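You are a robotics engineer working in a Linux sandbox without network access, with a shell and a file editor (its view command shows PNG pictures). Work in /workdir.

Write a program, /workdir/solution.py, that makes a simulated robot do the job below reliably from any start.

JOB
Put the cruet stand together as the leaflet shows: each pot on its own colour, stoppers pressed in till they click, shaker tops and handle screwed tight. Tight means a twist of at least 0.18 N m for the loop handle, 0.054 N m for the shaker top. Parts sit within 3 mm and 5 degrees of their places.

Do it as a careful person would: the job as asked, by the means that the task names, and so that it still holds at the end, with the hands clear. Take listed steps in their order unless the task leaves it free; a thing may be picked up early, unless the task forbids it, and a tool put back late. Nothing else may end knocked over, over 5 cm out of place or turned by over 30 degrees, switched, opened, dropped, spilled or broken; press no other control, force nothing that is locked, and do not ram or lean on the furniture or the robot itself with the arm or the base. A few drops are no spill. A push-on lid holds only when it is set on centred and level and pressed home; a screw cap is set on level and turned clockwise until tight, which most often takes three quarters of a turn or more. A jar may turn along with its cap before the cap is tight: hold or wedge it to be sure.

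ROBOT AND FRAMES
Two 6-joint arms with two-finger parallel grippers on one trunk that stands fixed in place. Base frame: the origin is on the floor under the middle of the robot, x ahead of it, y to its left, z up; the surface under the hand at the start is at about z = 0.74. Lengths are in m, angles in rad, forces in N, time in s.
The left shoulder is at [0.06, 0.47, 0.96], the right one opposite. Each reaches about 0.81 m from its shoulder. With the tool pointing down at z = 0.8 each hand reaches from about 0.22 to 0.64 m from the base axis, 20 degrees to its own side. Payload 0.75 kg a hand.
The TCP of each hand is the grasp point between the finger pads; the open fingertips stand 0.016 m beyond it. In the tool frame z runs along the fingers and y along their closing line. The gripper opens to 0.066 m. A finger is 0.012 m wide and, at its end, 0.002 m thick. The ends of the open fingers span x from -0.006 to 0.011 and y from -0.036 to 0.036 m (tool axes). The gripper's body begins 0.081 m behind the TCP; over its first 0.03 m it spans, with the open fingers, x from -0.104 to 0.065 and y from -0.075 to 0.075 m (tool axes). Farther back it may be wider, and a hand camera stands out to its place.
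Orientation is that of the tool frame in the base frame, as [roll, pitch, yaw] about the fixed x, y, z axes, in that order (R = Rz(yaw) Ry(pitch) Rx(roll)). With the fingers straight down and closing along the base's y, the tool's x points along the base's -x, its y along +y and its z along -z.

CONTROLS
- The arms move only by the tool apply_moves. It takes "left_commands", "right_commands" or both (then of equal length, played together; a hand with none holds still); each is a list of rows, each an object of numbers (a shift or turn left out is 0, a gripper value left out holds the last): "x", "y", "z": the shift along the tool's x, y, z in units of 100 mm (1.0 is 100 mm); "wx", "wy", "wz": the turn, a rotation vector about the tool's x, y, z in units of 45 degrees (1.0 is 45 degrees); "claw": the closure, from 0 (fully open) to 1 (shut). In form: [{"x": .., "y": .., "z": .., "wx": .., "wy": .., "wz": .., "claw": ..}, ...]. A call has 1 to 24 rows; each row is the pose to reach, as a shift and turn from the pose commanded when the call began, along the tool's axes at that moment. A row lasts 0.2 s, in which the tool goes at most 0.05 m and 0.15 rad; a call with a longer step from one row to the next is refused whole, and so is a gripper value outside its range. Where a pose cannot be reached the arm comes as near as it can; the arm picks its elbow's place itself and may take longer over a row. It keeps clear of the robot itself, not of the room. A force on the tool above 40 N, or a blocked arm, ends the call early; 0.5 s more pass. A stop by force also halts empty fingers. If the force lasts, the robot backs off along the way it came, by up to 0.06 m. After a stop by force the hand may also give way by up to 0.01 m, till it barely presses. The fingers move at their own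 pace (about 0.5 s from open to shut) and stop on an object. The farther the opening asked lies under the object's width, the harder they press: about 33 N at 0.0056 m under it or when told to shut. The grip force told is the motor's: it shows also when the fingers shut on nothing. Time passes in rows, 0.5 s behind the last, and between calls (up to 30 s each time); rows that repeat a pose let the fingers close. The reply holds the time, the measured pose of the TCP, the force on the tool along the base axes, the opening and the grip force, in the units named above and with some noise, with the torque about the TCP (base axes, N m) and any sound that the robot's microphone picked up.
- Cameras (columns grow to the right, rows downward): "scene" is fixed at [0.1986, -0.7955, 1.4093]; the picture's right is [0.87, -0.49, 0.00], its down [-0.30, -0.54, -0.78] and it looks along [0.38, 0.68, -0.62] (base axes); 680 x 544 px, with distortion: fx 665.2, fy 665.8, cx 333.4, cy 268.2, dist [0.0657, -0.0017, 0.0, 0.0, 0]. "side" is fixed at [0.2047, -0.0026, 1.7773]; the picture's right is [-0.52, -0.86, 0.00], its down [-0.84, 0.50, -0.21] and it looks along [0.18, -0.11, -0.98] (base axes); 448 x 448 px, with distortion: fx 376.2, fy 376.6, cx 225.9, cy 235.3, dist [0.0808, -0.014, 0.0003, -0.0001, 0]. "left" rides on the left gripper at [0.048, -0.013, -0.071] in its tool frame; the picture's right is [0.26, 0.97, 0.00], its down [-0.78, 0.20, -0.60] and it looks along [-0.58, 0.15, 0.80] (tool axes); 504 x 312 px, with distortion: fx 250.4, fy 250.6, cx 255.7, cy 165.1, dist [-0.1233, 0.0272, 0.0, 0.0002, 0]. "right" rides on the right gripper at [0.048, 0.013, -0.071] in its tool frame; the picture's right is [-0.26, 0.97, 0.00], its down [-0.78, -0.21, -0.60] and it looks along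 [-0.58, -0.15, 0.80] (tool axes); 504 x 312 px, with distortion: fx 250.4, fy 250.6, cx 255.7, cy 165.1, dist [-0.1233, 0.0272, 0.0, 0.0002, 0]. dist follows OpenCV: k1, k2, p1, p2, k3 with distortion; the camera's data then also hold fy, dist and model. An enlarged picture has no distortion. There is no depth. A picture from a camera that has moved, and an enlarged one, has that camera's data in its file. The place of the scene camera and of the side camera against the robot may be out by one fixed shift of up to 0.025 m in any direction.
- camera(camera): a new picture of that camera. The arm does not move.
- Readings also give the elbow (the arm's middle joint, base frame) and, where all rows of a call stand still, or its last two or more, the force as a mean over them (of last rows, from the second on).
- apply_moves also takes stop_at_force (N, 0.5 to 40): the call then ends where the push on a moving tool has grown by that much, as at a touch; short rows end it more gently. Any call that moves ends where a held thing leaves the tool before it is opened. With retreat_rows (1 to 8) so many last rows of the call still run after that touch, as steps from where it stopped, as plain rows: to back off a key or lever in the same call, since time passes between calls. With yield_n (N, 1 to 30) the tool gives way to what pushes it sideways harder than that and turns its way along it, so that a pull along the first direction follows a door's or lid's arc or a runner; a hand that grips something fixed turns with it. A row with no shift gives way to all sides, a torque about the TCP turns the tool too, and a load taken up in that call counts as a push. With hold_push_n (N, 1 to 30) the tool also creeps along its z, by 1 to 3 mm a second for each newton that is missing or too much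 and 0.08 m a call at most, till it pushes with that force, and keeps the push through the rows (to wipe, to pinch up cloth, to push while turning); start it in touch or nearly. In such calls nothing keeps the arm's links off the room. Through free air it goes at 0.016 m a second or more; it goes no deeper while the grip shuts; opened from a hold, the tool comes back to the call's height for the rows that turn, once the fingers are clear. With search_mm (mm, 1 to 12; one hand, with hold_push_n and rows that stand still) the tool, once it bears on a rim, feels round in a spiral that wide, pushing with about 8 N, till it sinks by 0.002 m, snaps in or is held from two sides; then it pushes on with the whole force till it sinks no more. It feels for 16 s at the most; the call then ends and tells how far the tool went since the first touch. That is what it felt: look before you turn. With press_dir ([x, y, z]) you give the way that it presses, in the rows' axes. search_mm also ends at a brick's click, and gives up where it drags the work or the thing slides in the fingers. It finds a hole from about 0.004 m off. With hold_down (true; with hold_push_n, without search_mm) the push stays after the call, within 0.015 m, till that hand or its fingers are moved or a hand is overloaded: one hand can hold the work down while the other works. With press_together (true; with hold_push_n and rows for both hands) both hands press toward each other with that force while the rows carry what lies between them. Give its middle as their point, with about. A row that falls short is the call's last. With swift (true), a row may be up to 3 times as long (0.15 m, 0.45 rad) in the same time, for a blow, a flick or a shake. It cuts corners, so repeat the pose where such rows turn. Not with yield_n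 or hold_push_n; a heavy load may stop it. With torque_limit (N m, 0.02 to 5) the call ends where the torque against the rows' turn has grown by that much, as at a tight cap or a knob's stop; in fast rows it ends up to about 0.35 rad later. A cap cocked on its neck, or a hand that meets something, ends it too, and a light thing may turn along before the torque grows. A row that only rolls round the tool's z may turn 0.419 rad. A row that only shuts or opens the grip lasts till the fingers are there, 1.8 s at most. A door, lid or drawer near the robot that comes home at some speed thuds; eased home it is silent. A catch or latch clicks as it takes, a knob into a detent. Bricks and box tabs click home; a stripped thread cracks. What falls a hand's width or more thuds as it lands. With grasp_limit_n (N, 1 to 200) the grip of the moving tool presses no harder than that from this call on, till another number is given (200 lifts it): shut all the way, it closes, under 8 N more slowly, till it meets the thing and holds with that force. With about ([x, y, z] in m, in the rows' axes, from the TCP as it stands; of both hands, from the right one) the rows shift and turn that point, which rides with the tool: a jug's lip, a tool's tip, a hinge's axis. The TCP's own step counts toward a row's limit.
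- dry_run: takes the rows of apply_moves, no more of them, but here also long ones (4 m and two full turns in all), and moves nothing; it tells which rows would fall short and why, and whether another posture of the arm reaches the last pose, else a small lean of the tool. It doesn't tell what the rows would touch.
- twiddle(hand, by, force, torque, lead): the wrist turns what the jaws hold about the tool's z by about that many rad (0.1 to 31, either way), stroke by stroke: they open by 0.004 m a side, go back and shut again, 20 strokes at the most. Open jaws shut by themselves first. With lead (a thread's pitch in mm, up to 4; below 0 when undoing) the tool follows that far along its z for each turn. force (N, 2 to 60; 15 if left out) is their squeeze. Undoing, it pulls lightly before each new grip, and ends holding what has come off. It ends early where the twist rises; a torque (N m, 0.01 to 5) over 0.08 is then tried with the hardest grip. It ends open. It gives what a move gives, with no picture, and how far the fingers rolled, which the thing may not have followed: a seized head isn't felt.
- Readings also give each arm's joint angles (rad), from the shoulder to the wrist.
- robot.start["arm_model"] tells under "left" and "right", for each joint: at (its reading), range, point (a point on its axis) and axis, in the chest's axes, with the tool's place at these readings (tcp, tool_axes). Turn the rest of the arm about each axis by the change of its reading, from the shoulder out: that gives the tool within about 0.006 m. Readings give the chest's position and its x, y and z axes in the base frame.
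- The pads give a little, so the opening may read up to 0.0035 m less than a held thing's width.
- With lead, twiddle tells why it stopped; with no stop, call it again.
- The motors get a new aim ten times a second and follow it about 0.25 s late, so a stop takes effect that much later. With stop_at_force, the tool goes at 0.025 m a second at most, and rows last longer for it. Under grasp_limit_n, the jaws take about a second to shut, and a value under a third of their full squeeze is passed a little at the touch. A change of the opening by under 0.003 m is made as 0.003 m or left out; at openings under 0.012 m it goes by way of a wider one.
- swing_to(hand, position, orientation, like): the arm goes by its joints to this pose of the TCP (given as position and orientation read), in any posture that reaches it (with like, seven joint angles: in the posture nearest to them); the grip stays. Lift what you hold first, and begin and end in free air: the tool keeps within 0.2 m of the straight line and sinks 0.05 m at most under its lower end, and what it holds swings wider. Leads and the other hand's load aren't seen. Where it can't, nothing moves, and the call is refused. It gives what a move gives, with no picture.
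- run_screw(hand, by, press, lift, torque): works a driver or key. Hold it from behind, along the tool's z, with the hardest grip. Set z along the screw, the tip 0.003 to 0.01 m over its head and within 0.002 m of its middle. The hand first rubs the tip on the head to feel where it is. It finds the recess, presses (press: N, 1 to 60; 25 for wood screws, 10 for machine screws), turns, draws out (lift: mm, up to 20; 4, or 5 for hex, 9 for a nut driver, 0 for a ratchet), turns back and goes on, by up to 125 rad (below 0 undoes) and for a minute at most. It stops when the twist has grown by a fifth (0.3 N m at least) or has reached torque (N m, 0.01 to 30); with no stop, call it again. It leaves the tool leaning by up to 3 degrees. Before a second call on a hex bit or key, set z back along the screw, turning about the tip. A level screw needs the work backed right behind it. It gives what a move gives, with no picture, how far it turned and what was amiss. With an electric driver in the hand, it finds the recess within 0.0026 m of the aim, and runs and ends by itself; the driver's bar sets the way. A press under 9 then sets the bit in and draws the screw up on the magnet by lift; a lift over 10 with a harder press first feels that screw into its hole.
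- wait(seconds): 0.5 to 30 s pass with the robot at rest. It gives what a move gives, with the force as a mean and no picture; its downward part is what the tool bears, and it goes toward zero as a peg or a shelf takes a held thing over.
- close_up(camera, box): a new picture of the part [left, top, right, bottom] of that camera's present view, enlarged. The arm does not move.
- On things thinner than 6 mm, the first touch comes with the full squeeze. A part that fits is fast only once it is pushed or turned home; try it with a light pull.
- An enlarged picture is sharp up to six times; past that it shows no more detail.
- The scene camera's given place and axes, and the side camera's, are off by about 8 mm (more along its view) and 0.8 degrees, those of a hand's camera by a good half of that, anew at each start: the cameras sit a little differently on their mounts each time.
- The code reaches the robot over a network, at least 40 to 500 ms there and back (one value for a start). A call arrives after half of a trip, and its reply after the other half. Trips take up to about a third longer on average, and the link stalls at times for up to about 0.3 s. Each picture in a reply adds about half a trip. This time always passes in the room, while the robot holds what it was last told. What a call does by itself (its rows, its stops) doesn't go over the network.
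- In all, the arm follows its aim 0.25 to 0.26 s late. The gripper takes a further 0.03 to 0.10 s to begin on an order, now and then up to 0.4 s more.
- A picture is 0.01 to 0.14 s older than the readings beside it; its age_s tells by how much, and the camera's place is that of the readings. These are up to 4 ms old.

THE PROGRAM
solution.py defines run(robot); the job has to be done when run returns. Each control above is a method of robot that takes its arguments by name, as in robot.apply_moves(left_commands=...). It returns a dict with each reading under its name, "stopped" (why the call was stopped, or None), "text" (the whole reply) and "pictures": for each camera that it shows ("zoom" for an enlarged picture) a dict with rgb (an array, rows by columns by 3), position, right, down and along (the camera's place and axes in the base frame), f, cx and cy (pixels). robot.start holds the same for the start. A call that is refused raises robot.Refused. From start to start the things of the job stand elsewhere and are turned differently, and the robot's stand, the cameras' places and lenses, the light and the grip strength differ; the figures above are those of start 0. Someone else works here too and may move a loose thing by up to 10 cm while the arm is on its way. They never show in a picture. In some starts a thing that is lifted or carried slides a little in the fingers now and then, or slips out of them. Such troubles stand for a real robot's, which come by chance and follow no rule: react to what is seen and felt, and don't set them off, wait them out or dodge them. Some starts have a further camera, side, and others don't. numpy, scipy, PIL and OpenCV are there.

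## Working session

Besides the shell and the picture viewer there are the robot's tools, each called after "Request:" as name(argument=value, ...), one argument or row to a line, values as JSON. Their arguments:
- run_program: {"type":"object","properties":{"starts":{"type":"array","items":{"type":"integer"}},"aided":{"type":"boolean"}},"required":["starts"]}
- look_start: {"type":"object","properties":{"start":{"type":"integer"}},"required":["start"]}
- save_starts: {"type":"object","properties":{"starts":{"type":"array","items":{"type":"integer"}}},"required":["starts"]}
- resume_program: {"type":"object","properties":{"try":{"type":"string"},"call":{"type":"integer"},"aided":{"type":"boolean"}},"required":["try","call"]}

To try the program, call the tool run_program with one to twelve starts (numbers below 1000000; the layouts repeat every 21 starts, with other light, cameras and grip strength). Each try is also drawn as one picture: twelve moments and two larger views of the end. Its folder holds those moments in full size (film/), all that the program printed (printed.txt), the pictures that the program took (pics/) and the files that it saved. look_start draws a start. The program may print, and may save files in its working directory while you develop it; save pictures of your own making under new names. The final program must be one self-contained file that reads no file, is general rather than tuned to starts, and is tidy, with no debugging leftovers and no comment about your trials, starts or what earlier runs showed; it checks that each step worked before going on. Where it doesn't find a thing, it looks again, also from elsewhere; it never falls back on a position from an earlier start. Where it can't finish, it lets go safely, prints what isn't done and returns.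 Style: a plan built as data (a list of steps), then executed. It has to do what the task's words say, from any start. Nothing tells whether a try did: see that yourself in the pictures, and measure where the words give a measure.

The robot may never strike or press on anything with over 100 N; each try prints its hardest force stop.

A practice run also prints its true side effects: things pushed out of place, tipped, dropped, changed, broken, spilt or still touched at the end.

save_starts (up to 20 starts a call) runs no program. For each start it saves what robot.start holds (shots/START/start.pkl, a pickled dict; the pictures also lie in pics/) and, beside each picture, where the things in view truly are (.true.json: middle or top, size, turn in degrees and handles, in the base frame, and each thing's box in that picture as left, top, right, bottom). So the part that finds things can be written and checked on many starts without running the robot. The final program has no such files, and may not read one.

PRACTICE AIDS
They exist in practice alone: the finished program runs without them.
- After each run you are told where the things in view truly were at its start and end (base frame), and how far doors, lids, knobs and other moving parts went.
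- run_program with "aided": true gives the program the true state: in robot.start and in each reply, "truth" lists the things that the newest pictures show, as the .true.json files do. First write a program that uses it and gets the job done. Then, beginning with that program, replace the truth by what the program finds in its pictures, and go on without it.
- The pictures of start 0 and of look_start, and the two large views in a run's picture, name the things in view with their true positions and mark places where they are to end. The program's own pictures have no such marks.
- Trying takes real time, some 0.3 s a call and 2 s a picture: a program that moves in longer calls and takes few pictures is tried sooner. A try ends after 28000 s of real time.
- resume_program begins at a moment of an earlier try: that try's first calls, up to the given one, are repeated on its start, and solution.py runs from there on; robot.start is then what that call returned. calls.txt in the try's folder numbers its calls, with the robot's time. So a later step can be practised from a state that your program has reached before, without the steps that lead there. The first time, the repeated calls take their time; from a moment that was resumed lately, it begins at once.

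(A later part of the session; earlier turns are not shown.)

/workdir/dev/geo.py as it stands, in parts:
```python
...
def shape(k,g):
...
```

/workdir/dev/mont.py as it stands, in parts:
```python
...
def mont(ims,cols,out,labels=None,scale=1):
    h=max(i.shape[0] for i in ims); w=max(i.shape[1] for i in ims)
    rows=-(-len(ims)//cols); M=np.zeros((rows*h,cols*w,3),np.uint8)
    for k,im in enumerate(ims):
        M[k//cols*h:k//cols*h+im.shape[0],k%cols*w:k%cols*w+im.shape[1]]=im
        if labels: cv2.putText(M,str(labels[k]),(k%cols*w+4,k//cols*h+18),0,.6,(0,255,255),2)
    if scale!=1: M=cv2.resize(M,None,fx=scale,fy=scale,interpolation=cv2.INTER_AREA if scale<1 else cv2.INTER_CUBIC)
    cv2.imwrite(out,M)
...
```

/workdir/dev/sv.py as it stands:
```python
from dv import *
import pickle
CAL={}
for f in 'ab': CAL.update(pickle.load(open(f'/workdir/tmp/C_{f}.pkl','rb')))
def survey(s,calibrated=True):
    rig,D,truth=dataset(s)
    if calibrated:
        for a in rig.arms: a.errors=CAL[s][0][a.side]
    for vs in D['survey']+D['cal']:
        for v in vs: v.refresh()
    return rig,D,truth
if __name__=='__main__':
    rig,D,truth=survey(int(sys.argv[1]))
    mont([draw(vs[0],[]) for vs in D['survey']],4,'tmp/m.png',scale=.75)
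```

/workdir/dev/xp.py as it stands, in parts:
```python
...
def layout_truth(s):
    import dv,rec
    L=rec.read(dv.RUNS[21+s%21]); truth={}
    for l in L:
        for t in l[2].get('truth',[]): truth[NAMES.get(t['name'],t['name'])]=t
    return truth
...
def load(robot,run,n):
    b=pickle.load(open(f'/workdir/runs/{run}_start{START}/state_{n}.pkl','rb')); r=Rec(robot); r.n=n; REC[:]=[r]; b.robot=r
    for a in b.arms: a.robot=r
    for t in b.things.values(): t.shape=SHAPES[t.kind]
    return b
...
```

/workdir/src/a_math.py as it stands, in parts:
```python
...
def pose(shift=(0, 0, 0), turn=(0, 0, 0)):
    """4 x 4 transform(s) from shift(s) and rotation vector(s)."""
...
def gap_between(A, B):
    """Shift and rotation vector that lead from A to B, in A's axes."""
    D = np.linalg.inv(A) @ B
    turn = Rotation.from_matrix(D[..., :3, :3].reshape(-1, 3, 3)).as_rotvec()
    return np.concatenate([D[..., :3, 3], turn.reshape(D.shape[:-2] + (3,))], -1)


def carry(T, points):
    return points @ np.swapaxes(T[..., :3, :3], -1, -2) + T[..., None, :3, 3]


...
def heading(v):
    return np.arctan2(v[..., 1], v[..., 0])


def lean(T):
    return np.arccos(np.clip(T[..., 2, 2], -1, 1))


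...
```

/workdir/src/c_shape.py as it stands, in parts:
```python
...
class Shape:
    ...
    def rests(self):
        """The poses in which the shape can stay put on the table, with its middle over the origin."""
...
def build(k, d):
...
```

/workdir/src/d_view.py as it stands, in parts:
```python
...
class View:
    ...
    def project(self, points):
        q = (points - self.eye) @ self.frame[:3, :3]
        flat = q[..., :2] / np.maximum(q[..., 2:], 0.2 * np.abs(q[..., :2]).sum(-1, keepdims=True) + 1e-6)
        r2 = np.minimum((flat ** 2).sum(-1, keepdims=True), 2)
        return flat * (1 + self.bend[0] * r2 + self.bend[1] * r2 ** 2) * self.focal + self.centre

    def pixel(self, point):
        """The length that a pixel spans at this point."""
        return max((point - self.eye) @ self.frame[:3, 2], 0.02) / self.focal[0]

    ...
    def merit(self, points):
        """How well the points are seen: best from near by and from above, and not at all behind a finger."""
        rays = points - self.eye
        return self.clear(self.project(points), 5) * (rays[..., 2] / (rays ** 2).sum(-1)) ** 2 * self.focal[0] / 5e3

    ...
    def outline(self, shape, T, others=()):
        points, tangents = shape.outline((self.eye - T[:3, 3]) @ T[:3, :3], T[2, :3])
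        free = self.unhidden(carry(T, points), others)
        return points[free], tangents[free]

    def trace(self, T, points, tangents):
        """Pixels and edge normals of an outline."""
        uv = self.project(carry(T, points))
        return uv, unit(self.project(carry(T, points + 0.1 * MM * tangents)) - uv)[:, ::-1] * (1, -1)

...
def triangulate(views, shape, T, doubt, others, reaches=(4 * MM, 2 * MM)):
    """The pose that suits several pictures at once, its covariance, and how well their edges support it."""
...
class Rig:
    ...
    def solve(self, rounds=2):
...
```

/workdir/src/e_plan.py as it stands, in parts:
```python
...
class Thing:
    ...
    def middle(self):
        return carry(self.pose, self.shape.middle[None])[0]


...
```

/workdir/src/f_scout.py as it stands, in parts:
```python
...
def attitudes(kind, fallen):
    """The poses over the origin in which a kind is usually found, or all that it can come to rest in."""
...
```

View /workdir/start0/pics/000_scene.png

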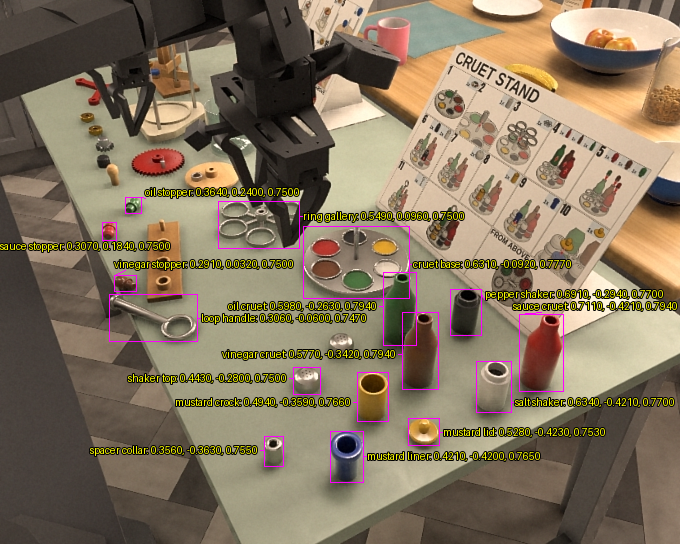

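```bash
cd /workdir && OMP_NUM_THREADS=1 python3 -c "
import sys; sys.path[:0]=['src','dev']
from f_scout import *
np.set_printoptions(precision=2,suppress=True,linewidth=200)
for k,s in SHAPES.items():
    if k in('base','rest'): continue
    print(k,[(round(lean(r)/DEG),(carry(r,s.middle[None])[0]*1e3).round(1)) for r in s.rests()], len(attitudes(k,False)))
"; cat tmp/det_21.txt; cat dev/det0.py dev/det1.py
```

```text
gallery [(0, array([ 0.,  0., 10.])), (180, array([ 0.,  0., 10.]))] 16
collar [(0, array([ 0.,  0., 15.])), (90, array([ 0.,  0., 10.])), (180, array([ 0.,  0., 15.]))] 1
cruet [(0, array([ 0.,  0., 54.])), (90, array([ 0. ,  0. , 21.1])), (180, array([ 0.,  0., 54.]))] 1
shaker [(0, array([ 0. ,  0. , 30.5])), (90, array([ 0. ,  0. , 18.1])), (180, array([ 0. ,  0. , 30.5]))] 1
crock [(0, array([ 0.,  0., 26.])), (90, array([ 0. ,  0. , 18.1])), (180, array([ 0.,  0., 26.]))] 1
liner [(0, array([ 0. ,  0. , 25.5])), (85, array([ 0. ,  0. , 16.3])), (180, array([ 0. ,  0. , 25.5]))] 1
lid [(0, array([ 0. ,  0. , 13.5])), (127, array([ 0. ,  0. , 11.6])), (180, array([ 0. ,  0. , 13.5]))] 1
top [(0, array([ 0.,  0., 10.])), (180, array([ 0.,  0., 10.]))] 1
stopper [(0, array([ 0. ,  0. , 17.5])), (92, array([ 0. ,  0. , 10.3])), (180, array([ 0. ,  0. , 17.5]))] 22
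handle [(0, array([ 0. ,  0. , 71.3])), (93, array([0. , 0. , 8.3]))] 83
identify rest [0.36 0.07] 0.61 sup 0.67 col 0.92 | [0.35 0.02] 0.47 sup 0.57 col 0.93 |
identify gallery [0.55 0.1 ] 0.37 sup 0.43 col 0.86 |
identify oil cruet [ 0.6  -0.26] 0.30 sup 0.68 col 0.64 |
identify vinegar cruet [ 0.58 -0.34] 0.43 sup 0.68 col 0.72 |
identify sauce cruet [ 0.71 -0.42] 0.36 sup 0.53 col 0.73 |
identify liner [ 0.42 -0.42] 0.54 sup 0.65 col 0.72 |
identify crock [ 0.49 -0.36] 0.44 sup 0.84 col 0.59 | [0.36 0.55] 0.36 sup 0.22 col 0.56 |
identify pepper shaker [ 0.69 -0.29] 0.49 sup 0.67 col 0.85 |
identify salt shaker [ 0.64 -0.42] 0.43 sup 0.66 col 0.86 | [ 0.44 -0.27] 0.30 sup 0.32 col 0.90 | [ 0.5  -0.24] 0.29 sup 0.23 col 0.78 | [0.36 0.48] 0.29 sup 0.19 col 0.66 |
identify lid [ 0.53 -0.42] 0.49 sup 0.68 col 0.84 |
identify handle [0.27 0.  ] 0.45 sup 0.45 col 0.92 |
identify collar [ 0.36 -0.36] 0.35 sup 0.64 col 0.65 | [0.38 0.49] 0.32 sup 0.38 col 0.92 | [ 0.78 -0.27] 0.26 sup 0.36 col 0.64 | [ 0.26 -0.2 ] 0.25 sup 0.15 col 0.81 |
identify first top [0.38 0.49] 0.39 sup 0.33 col 0.91 | [ 0.52 -0.25] 0.38 sup 0.68 col 0.91 | [ 0.33 -0.09] 0.34 sup 0.44 col 0.79 | [ 0.44 -0.28] 0.34 sup 0.67 col 0.92 |
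identify second top [0.38 0.49] 0.39 sup 0.33 col 0.91 | [ 0.52 -0.25] 0.38 sup 0.68 col 0.91 | [ 0.33 -0.09] 0.34 sup 0.44 col 0.79 | [ 0.44 -0.28] 0.34 sup 0.67 col 0.92 |
identify sauce stopper [0.28 0.19] 0.18 sup 0.34 col 0.65 | [0.46 0.41] 0.16 sup 0.33 col 0.79 | [0.45 0.36] 0.15 sup 0.33 col 0.78 | [ 0.82 -0.33] 0.14 sup 0.31 col 0.48 |
identify oil stopper [0.35 0.23] 0.17 sup 0.60 col 0.90 | [0.38 0.22] 0.14 sup 0.28 col 0.75 | [0.34 0.26] 0.14 sup 0.27 col 0.68 | [0.39 0.23] 0.11 sup 0.36 col 0.68 |
identify vinegar stopper [0.27 0.02] 0.18 sup 0.27 col 0.70 | [0.48 0.29] 0.17 sup 0.36 col 0.54 | [0.5  0.25] 0.17 sup 0.33 col 0.54 | [0.31 0.05] 0.16 sup 0.31 col 0.65 |
from sv import *; import xp,time
PICK={'w':[0],'t2':[1,3],'w2':[0,1,3],'t4':[1,2,3,4]}[sys.argv[1]]
for s in map(int,sys.argv[2:]):
    rig,D,truth=survey(s); views=[vs[i] for vs in D['survey'] for i in PICK]; t0=time.time(); A=Atlas(views); out=[]; cache={}
    for n,k,c in xp.KIT[1:-1]:
        ts=[t for t in truth if xp.NAMES.get(t['name'],t['name'])==n]
        if not ts: continue
        sh=SHAPES[k].polished() if k=='handle' else SHAPES[k]
        if k not in cache:
            R=sh.rests(); R=[r for r in R if lean(r)>.3][:1] if k in('stopper','handle') else R[:1]
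            yaws=np.arange(24)*15*DEG if k=='stopper' else np.arange(72)*5*DEG if k=='handle' else np.arange(12)*5*DEG if k=='gallery' else [0]
            cache[k]=A.peaks(sh,[spin(EZ,y)@R[0] for y in yaws],150)
        sc,T=cache[k]; mid=carry(T,sh.middle[None])[:,0]; m=sc*tinted(views,mid,c); o=np.argsort(-m)
        d=np.min([np.linalg.norm((mid[o]-t['centre'])[:,:2],axis=1) for t in ts],0); r=np.flatnonzero(d<.008)
        out.append('%s:%s'%(n[:3]+n.split()[-1][0],'MISS' if not len(r) else '#%d %.2f/%.2f(%.2f)'%(r[0],sc[o][r[0]],m[o][r[0]],m[o][d>.02][0])))
    print(s,'%.0fs'%(time.time()-t0),len(A.layers),' '.join(out))
from sv import *; import xp,time
from e_plan import *
for s in map(int,sys.argv[2:]):
    rig,D,truth=survey(s); views=[vs[i] for vs in D['survey'] for i in [0,1,3]]; t0=time.time(); A=Atlas(views,float(sys.argv[1])*MM); out=[]
    t=[t for t in truth if t['name']=='loop handle'][0]; sh=SHAPES['handle']; R=[r for r in sh.rests() if lean(r)>.3][0]
    solids=np.vstack([solids_of(SHAPES[xp.KINDS[xp.NAMES.get(n.rstrip('0123456789'),n.rstrip('0123456789'))]],T) for n,T in CAL[s][1].items()])
    for shape in (sh,sh.polished()):
        sc,T=A.peaks(shape,[spin(EZ,y)@R for y in np.arange(90)*4*DEG],300); mid=carry(T,sh.middle[None])[:,0]
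        ok=room(carry(T,sh.skin),0,solids)>-.003
        m=sc*ok*tinted(views,carry(T,np.array([[0,0,.03],[0,0,.06],[0,0,.09]])).reshape(-1,3),'metal').reshape(-1,3).mean(1); o=np.argsort(-m)
        d=np.linalg.norm((mid[o]-t['centre'])[:,:2],axis=1); r=np.flatnonzero(d<.012)
        out.append('MISS' if not len(r) else '#%d %.2f/%.2f(%.2f at %s)'%(r[0],sc[o][r[0]],m[o][r[0]],m[o][d>.02][0],mid[o][d>.02][0][:2]))
    print(s,'%.0fs'%(time.time()-t0),out)
```

```bash
cd /workdir && cat > dev/t4.py <<'E'
from sv import *; import xp,pickle
for s in range(21,42):
    tr=xp.layout_truth(s); P=pickle.load(open(f'tmp/det_{s}.pkl','rb')); R=P['rest'][0]; out=[]
    for n in ('oil stopper','vinegar stopper','sauce stopper','handle'):
        t=tr[n]; c=carry(np.linalg.inv(R),np.array([t['centre']]))[0]*1e3
        out.append('%s t%3.0f (%4.0f %4.0f %2.0f)'%(n[:3],t['tilt'],*c))
    print(s,R[:2,3],'%4.0f'%(heading(R[:3,0])/DEG),' | '.join(out))
E
OMP_NUM_THREADS=1 python3 dev/t4.py
```

```text
21 [0.36 0.07] -108 oil t 92 (-164  -51 11) | vin t 92 (  57  -58 10) | sau t 92 ( -93  -89 11) | han t 92 ( 140  -16  7)
22 [0.4  0.17]  -90 oil t 92 ( -59   41 11) | vin t 92 (  85  -94  8) | sau t 92 ( -86  140 13) | han t 91 (  57  -44  9)
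23 [0.38 0.13]  -98 oil t 92 ( 132  -59 10) | vin t 92 (  27   61 10) | sau t132 (  94   31 16) | han t 93 (-125  -81  8)
24 [0.35 0.22]  -90 oil t 92 (-116  -16  9) | vin t 92 ( -73   38 10) | sau t 92 ( 330   88 13) | han t 93 (-128   45  8)
25 [0.37 0.2 ]  -70 oil t 92 ( -33  176 13) | vin t 92 ( 373  -24 13) | sau t 92 ( 290 -170 10) | han t 98 ( -28  -49 13)
26 [0.35 0.22]  -90 oil t 92 ( -92  101 11) | vin t 92 ( -27   82 11) | sau t 92 ( 422  -38 11) | han t 93 ( 181   -0  8)
27 [0.4  0.25]   81 oil t 92 ( -71   60  9) | vin t 92 (-222  -42 10) | sau t 92 (-198   55  9) | han t 95 (  63  -27 16)
28 [0.41 0.23] -106 oil t 92 ( 254   23  9) | vin t 92 ( 249  -25  9) | sau t 92 ( -62   76 11) | han t 97 (  53   52 13)
29 [0.4  0.18] -104 oil t 92 (-142  -41 10) | vin t 92 (-149   -6 10) | sau t105 ( 113    7 13) | han t 92 (  86  -82  6)
30 [0.42 0.27]  -97 oil t 92 ( 238   75 12) | vin t 92 ( 193  -18 10) | sau t 92 (-142  -50  9) | han t100 ( 111  -19 15)
31 [0.35 0.12]  -90 oil t 92 (-114  134 10) | vin t 92 ( -51  -58 10) | sau t 92 ( 341   17 12) | han t 93 (-173  -21  8)
32 [0.4  0.49]  -89 oil t 92 ( 311  -78  6) | vin t 92 (  19   88 13) | sau t 92 ( 385   -8  7) | han t 89 (  91  -55 12)
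33 [0.35 0.12]  -90 oil t 92 (-172  -14 10) | vin t 92 (  99  -71 11) | sau t 92 ( 343   64 13) | han t 93 (  31   97  9)
34 [0.38 0.3 ]  -92 oil t 92 ( -19  -74  9) | vin t 92 ( 373  -16 10) | sau t 92 ( 111   44 11) | han t 93 (  15  107 11)
35 [0.42 0.18]  -73 oil t 92 ( -42 -109  7) | vin t 92 ( 152  -53  9) | sau t 92 ( 249  -93  9) | han t 98 (  56  -90 11)
36 [0.32 0.13]  -87 oil t 92 ( -90   87 10) | vin t 92 ( 211  -58 13) | sau t 92 ( 265  -59 13) | han t 87 ( 105    8 18)
37 [0.35 0.22]  -88 oil t 92 (  96  101 12) | vin t 92 ( -83  121 12) | sau t 92 (-104   52 11) | han t 93 (-136  -44  8)
38 [0.4  0.17]  -90 oil t 92 (-129   27 10) | vin t 92 ( 139   -7 10) | sau t 92 ( 323   -8 11) | han t 90 ( -12  -60 11)
39 [0.34 0.19]  -90 oil t 92 (  71   63 12) | vin t 92 (-126   -5  9) | sau t 92 ( -79  -76  8) | han t 98 ( -52   55 13)
40 [0.31 0.25]  -81 oil t 92 (  73   22 20) | vin t 92 ( 230   -5 10) | sau t 92 ( 398   66 10) | han t 93 ( 290   51  8)
41 [0.37 0.23]  -87 oil t 92 ( 121  -16 10) | vin t 92 ( 272 -105  9) | sau t 92 (  -5  -85  9) | han t 91 (  41   39 12)
```

```bash
cd /workdir && cat dev/dim2.py dev/mont.py && cat > dev/show.py <<'E'
"""show.py S name... : crops of the best survey views with found outlines"""
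from sv import *; import xp; from f_scout import *
def crop(v,shape,T,items,size=300,pad=1.25):
    c=carry(T,shape.middle[None]); r=max(shape.radius*pad,.03)/v.pixel(c[0]); u=v.project(c)[0]; k=size/(2*r)
    M=np.array([[k,0,size/2-k*u[0]],[0,k,size/2-k*u[1]]]); im=cv2.warpAffine(v.rgb[:,:,::-1].copy(),M,(size,size),flags=cv2.INTER_CUBIC)
    for sh,P in items:
        for p in v.project(carry(P,v.outline(sh,P)[0]))@M[:,:2].T+M[:,2]: cv2.circle(im,tuple(int(round(a*8)) for a in p),5,(255,0,255),-1,cv2.LINE_AA,3)
    return im
def best(views,shape,T,n=1):
    m=[v.merit(carry(T,shape.skin)).mean() for v in views]; return [views[k] for k in np.argsort(m)[::-1][:n]]
if __name__=='__main__':
    ims=[];lab=[]
    for s in map(int,sys.argv[1].split(',')):
        rig,D,truth=survey(s); views=[vs[i] for vs in D['survey'] for i in (0,1,3)]; P=pickle.load(open(f'tmp/det_{s}.pkl','rb'))
        for n,k,c in KIT:
            if any(a in n for a in sys.argv[2].split(',')) and P[n][0] is not None:
                for v in best(views,SHAPES[k],P[n][0],int(sys.argv[3])): ims.append(crop(v,SHAPES[k],P[n][0],[(SHAPES[k],P[n][0])],int(sys.argv[4]))); lab.append('%d %s'%(s,n))
    mont(ims,1500//int(sys.argv[4]),'tmp/m.png',lab)
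E
OMP_NUM_THREADS=1 python3 dev/show.py 21,23,27 rest 2 500
```

```text
from dim import *
build=lambda k,d:c_shape.build(k,d).polished() if k in POL else c_shape.build(k,d)
def refit(k,d,D,iters=5,fixed=(),sig=1.5):
    d=dict(d); d0=dict(d); names=[n for n in d if n not in fixed]; n=len(names)
    for it in range(iters):
        sh=build(k,d); alt=[build(k,dict(d,**{m:d[m]+.15})) for m in names]; A=np.eye(n)/sig**2; b=-A@np.array([d[m]-d0[m] for m in names]); sup=[]
        for x in D:
            v=x['view']; f=Fit(v,sh,x['pose'],x['spread'],x['oth'],prior=x['prior'],reach=1.3*MM)
            if f.support<.3: continue
            x['pose']=f.pose; x['support']=f.support; sup.append(f.support); P,uv,nrm,res,w,J=f.detail; uv,nrm=v.trace(f.pose,P,np.zeros_like(P))[0],nrm; G=np.zeros((len(P),n))
            px=v.pixel(carry(f.pose,sh.middle[None])[0])/MM
            for j,a in enumerate(alt):
                P2,t2=v.outline(a,f.pose); u2,n2=v.trace(f.pose,P2,t2); dist,i=cKDTree(P2).query(P)
                G[:,j]=np.where(dist<1.3*MM,((u2[i]-uv)*nrm).sum(1)/.15,0); G[np.abs(G[:,j])*px>2.5,j]=0
            W=w/max(1,.2/px)**2/max(1,len(P)/60); JW=J.T*W; H=np.linalg.inv(JW@J+np.diag(x['spread']**-2.)); L=JW@G
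            A+=G.T*W@G-L.T@H@L; b+=G.T*W@res-L.T@H@(JW@res-gap_between(x['prior'],f.pose)/x['spread']**2)
        step=np.linalg.solve(A,b)
        for m,s in zip(names,step): d[m]=round(float(d[m]+np.clip(1.3*s,-1,1)),2)
        for m in d:
            if m in('c','ci','co','ch','hc','cn','cf'): d[m]=max(d[m],.2)
    print(k,'sup %.2f n %d'%(np.mean(sup),len(sup)),' '.join('%s %.2f(%+.1f~%.1f)'%(m,d[m],d[m]-d0[m],e) for m,e in zip(names,np.sqrt(np.diag(np.linalg.inv(A))))))
    return d
if __name__=='__main__':
    D=pickle.load(open('tmp/dim.pkl','rb')); out=json.load(open('dev/DIM.json')) if os.path.exists('dev/DIM.json') else {}
    for k in sys.argv[1:]:
        out[k]=refit(k,DIM[k],[x for x in D if x["kind"]==k],7,("h","zf","H") if k=="base" else ("shiny",))
    json.dump(out,open('dev/DIM.json','w')); pickle.dump(D,open('tmp/dim.pkl','wb'))
import cv2,numpy as np,sys,glob
def mont(ims,cols,out,labels=None,scale=1):
    h=max(i.shape[0] for i in ims); w=max(i.shape[1] for i in ims)
    rows=-(-len(ims)//cols); M=np.zeros((rows*h,cols*w,3),np.uint8)
    for k,im in enumerate(ims):
        M[k//cols*h:k//cols*h+im.shape[0],k%cols*w:k%cols*w+im.shape[1]]=im
        if labels: cv2.putText(M,str(labels[k]),(k%cols*w+4,k//cols*h+18),0,.6,(0,255,255),2)
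    if scale!=1: M=cv2.resize(M,None,fx=scale,fy=scale,interpolation=cv2.INTER_AREA if scale<1 else cv2.INTER_CUBIC)
    cv2.imwrite(out,M)
if __name__=='__main__':
    cols=int(sys.argv[1]); fs=sys.argv[2:]
    mont([cv2.imread(f) for f in fs],cols,'/workdir/tmp/m.png',[f.split('/')[-1][:-4] for f in fs])
```

View /workdir/tmp/m.png

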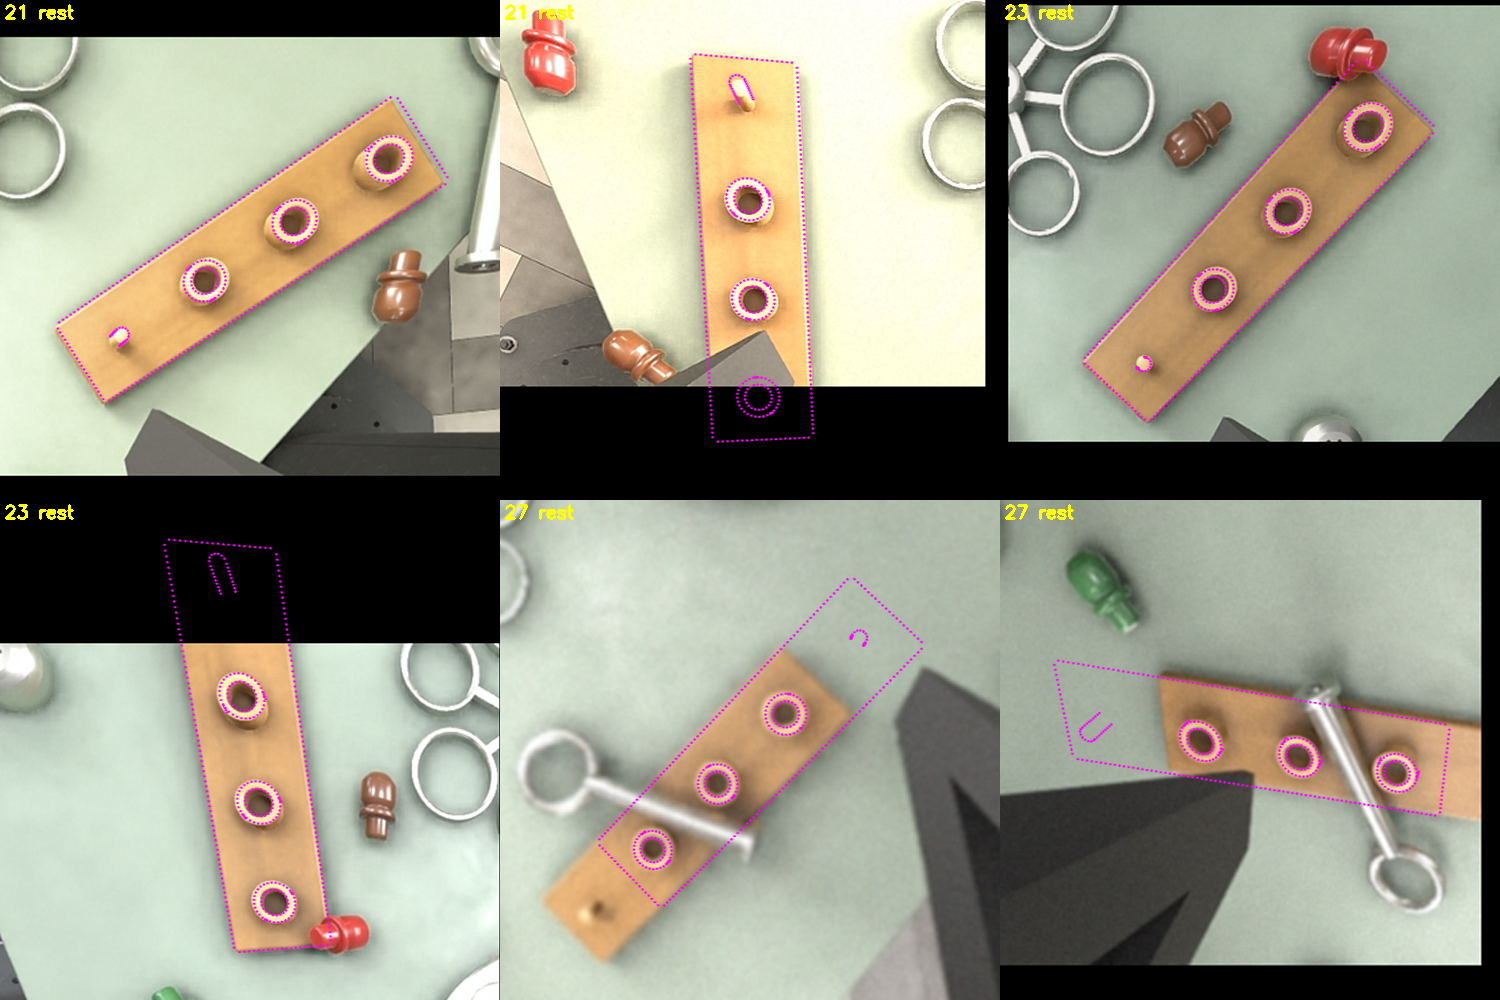

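```bash
cd /workdir && cat > dev/dim3.py <<'E'
from sv import *; import xp,c_shape,json; from f_scout import *
from scipy.spatial import cKDTree
d=dict(DIM['rest']); names=list(d); n=len(names); G=[]
for s in (21,22,23,24,26,29,31,33,34,37,38):
    rig,D,truth=survey(s); views=[vs[i] for vs in D['survey'] for i in (1,2,3,4)]; T=pickle.load(open(f'tmp/det_{s}.pkl','rb'))['rest'][0]
    m=[v.merit(carry(T,SHAPES['rest'].skin)).mean() for v in views]; vs=[views[k] for k in np.argsort(m)[::-1][:5]]
    G.append([vs,T])
for it in range(6):
    sh=build('rest',d); alt=[build('rest',dict(d,**{m:d[m]+.15})) for m in names]; A=np.eye(n)/3**2; b=np.zeros(n); sup=[]
    for g in G:
        vs,T=g; T=pose(T[:3,3]*(1,1,0)+TABLE*EZ,EZ*heading(T[:3,0])); C=np.diag(np.array([3*MM,3*MM,.5*MM,.3*DEG,.3*DEG,2*DEG])**2)
        T,_,su=triangulate(vs,sh,T,C,()); g[1]=T; sup.append(su)
        for v in vs:
            sp=np.array([.7*MM]*3+[.3*DEG]*3); f=Fit(v,sh,T,np.diag(sp**2),reach=2*MM)
            if f.support<.3: continue
            P,uv,nrm,res,w,J=f.detail; uv=v.project(carry(f.pose,P)); Gm=np.zeros((len(P),n)); px=v.pixel(T[:3,3])/MM
            for j,a in enumerate(alt):
                P2,t2=v.outline(a,f.pose); u2,n2=v.trace(f.pose,P2,t2); dist,i=cKDTree(P2).query(P)
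                Gm[:,j]=np.where(dist<1.5*MM,((u2[i]-uv)*nrm).sum(1)/.15,0); Gm[np.abs(Gm[:,j])*px>2.5,j]=0
            W=w/max(1,len(P)/60); JW=J.T*W; H=np.linalg.inv(JW@J+np.diag(sp**-2.)); L=JW@Gm
            A+=Gm.T*W@Gm-L.T@H@L; b+=Gm.T*W@res-L.T@H@(JW@res-gap_between(T,f.pose)/sp**2)
    step=np.linalg.solve(A,b)
    for m,x in zip(names,step): d[m]=round(float(d[m]+np.clip(1.5*x,-1.5,1.5)),2)
    print(np.round(sup,2),d)
E
OMP_NUM_THREADS=1 python3 dev/dim3.py
```

```text
[0.68 0.7  0.76 0.74 0.72 0.73 0.72 0.74 0.75 0.73 0.76] {'L': 99.61, 'W': 25.73, 'h': 10.14, 'x0': -76.62, 'x1': -24.5, 'x2': 25.69, 'x3': 75.61, 'rs': 10.96, 'ri': 7.03, 'hs': 21.5, 'rp': 3.64, 'hp': 32.33}
[0.79 0.84 0.86 0.86 0.84 0.84 0.84 0.86 0.86 0.85 0.86] {'L': 99.67, 'W': 25.78, 'h': 9.5, 'x0': -76.26, 'x1': -24.07, 'x2': 25.94, 'x3': 76.05, 'rs': 10.91, 'ri': 6.94, 'hs': 22.3, 'rp': 3.67, 'hp': 31.29}
[0.82 0.86 0.88 0.87 0.86 0.86 0.86 0.88 0.87 0.87 0.87] {'L': 99.79, 'W': 25.8, 'h': 9.51, 'x0': -76.24, 'x1': -24.08, 'x2': 26.03, 'x3': 76.11, 'rs': 10.94, 'ri': 6.97, 'hs': 22.05, 'rp': 3.7, 'hp': 29.79}
[0.82 0.86 0.89 0.88 0.86 0.87 0.87 0.89 0.88 0.87 0.88] {'L': 99.79, 'W': 25.8, 'h': 9.47, 'x0': -76.18, 'x1': -24.04, 'x2': 26.04, 'x3': 76.14, 'rs': 10.93, 'ri': 6.97, 'hs': 22.09, 'rp': 3.74, 'hp': 29.04}
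[0.82 0.86 0.88 0.87 0.86 0.87 0.86 0.89 0.88 0.87 0.88] {'L': 99.8, 'W': 25.8, 'h': 9.44, 'x0': -76.19, 'x1': -24.04, 'x2': 26.05, 'x3': 76.14, 'rs': 10.93, 'ri': 6.97, 'hs': 22.04, 'rp': 3.75, 'hp': 29.24}
[0.82 0.86 0.88 0.88 0.86 0.87 0.87 0.89 0.88 0.87 0.88] {'L': 99.8, 'W': 25.8, 'h': 9.43, 'x0': -76.17, 'x1': -24.04, 'x2': 26.05, 'x3': 76.15, 'rs': 10.93, 'ri': 6.97, 'hs': 22.04, 'rp': 3.75, 'hp': 29.17}
```

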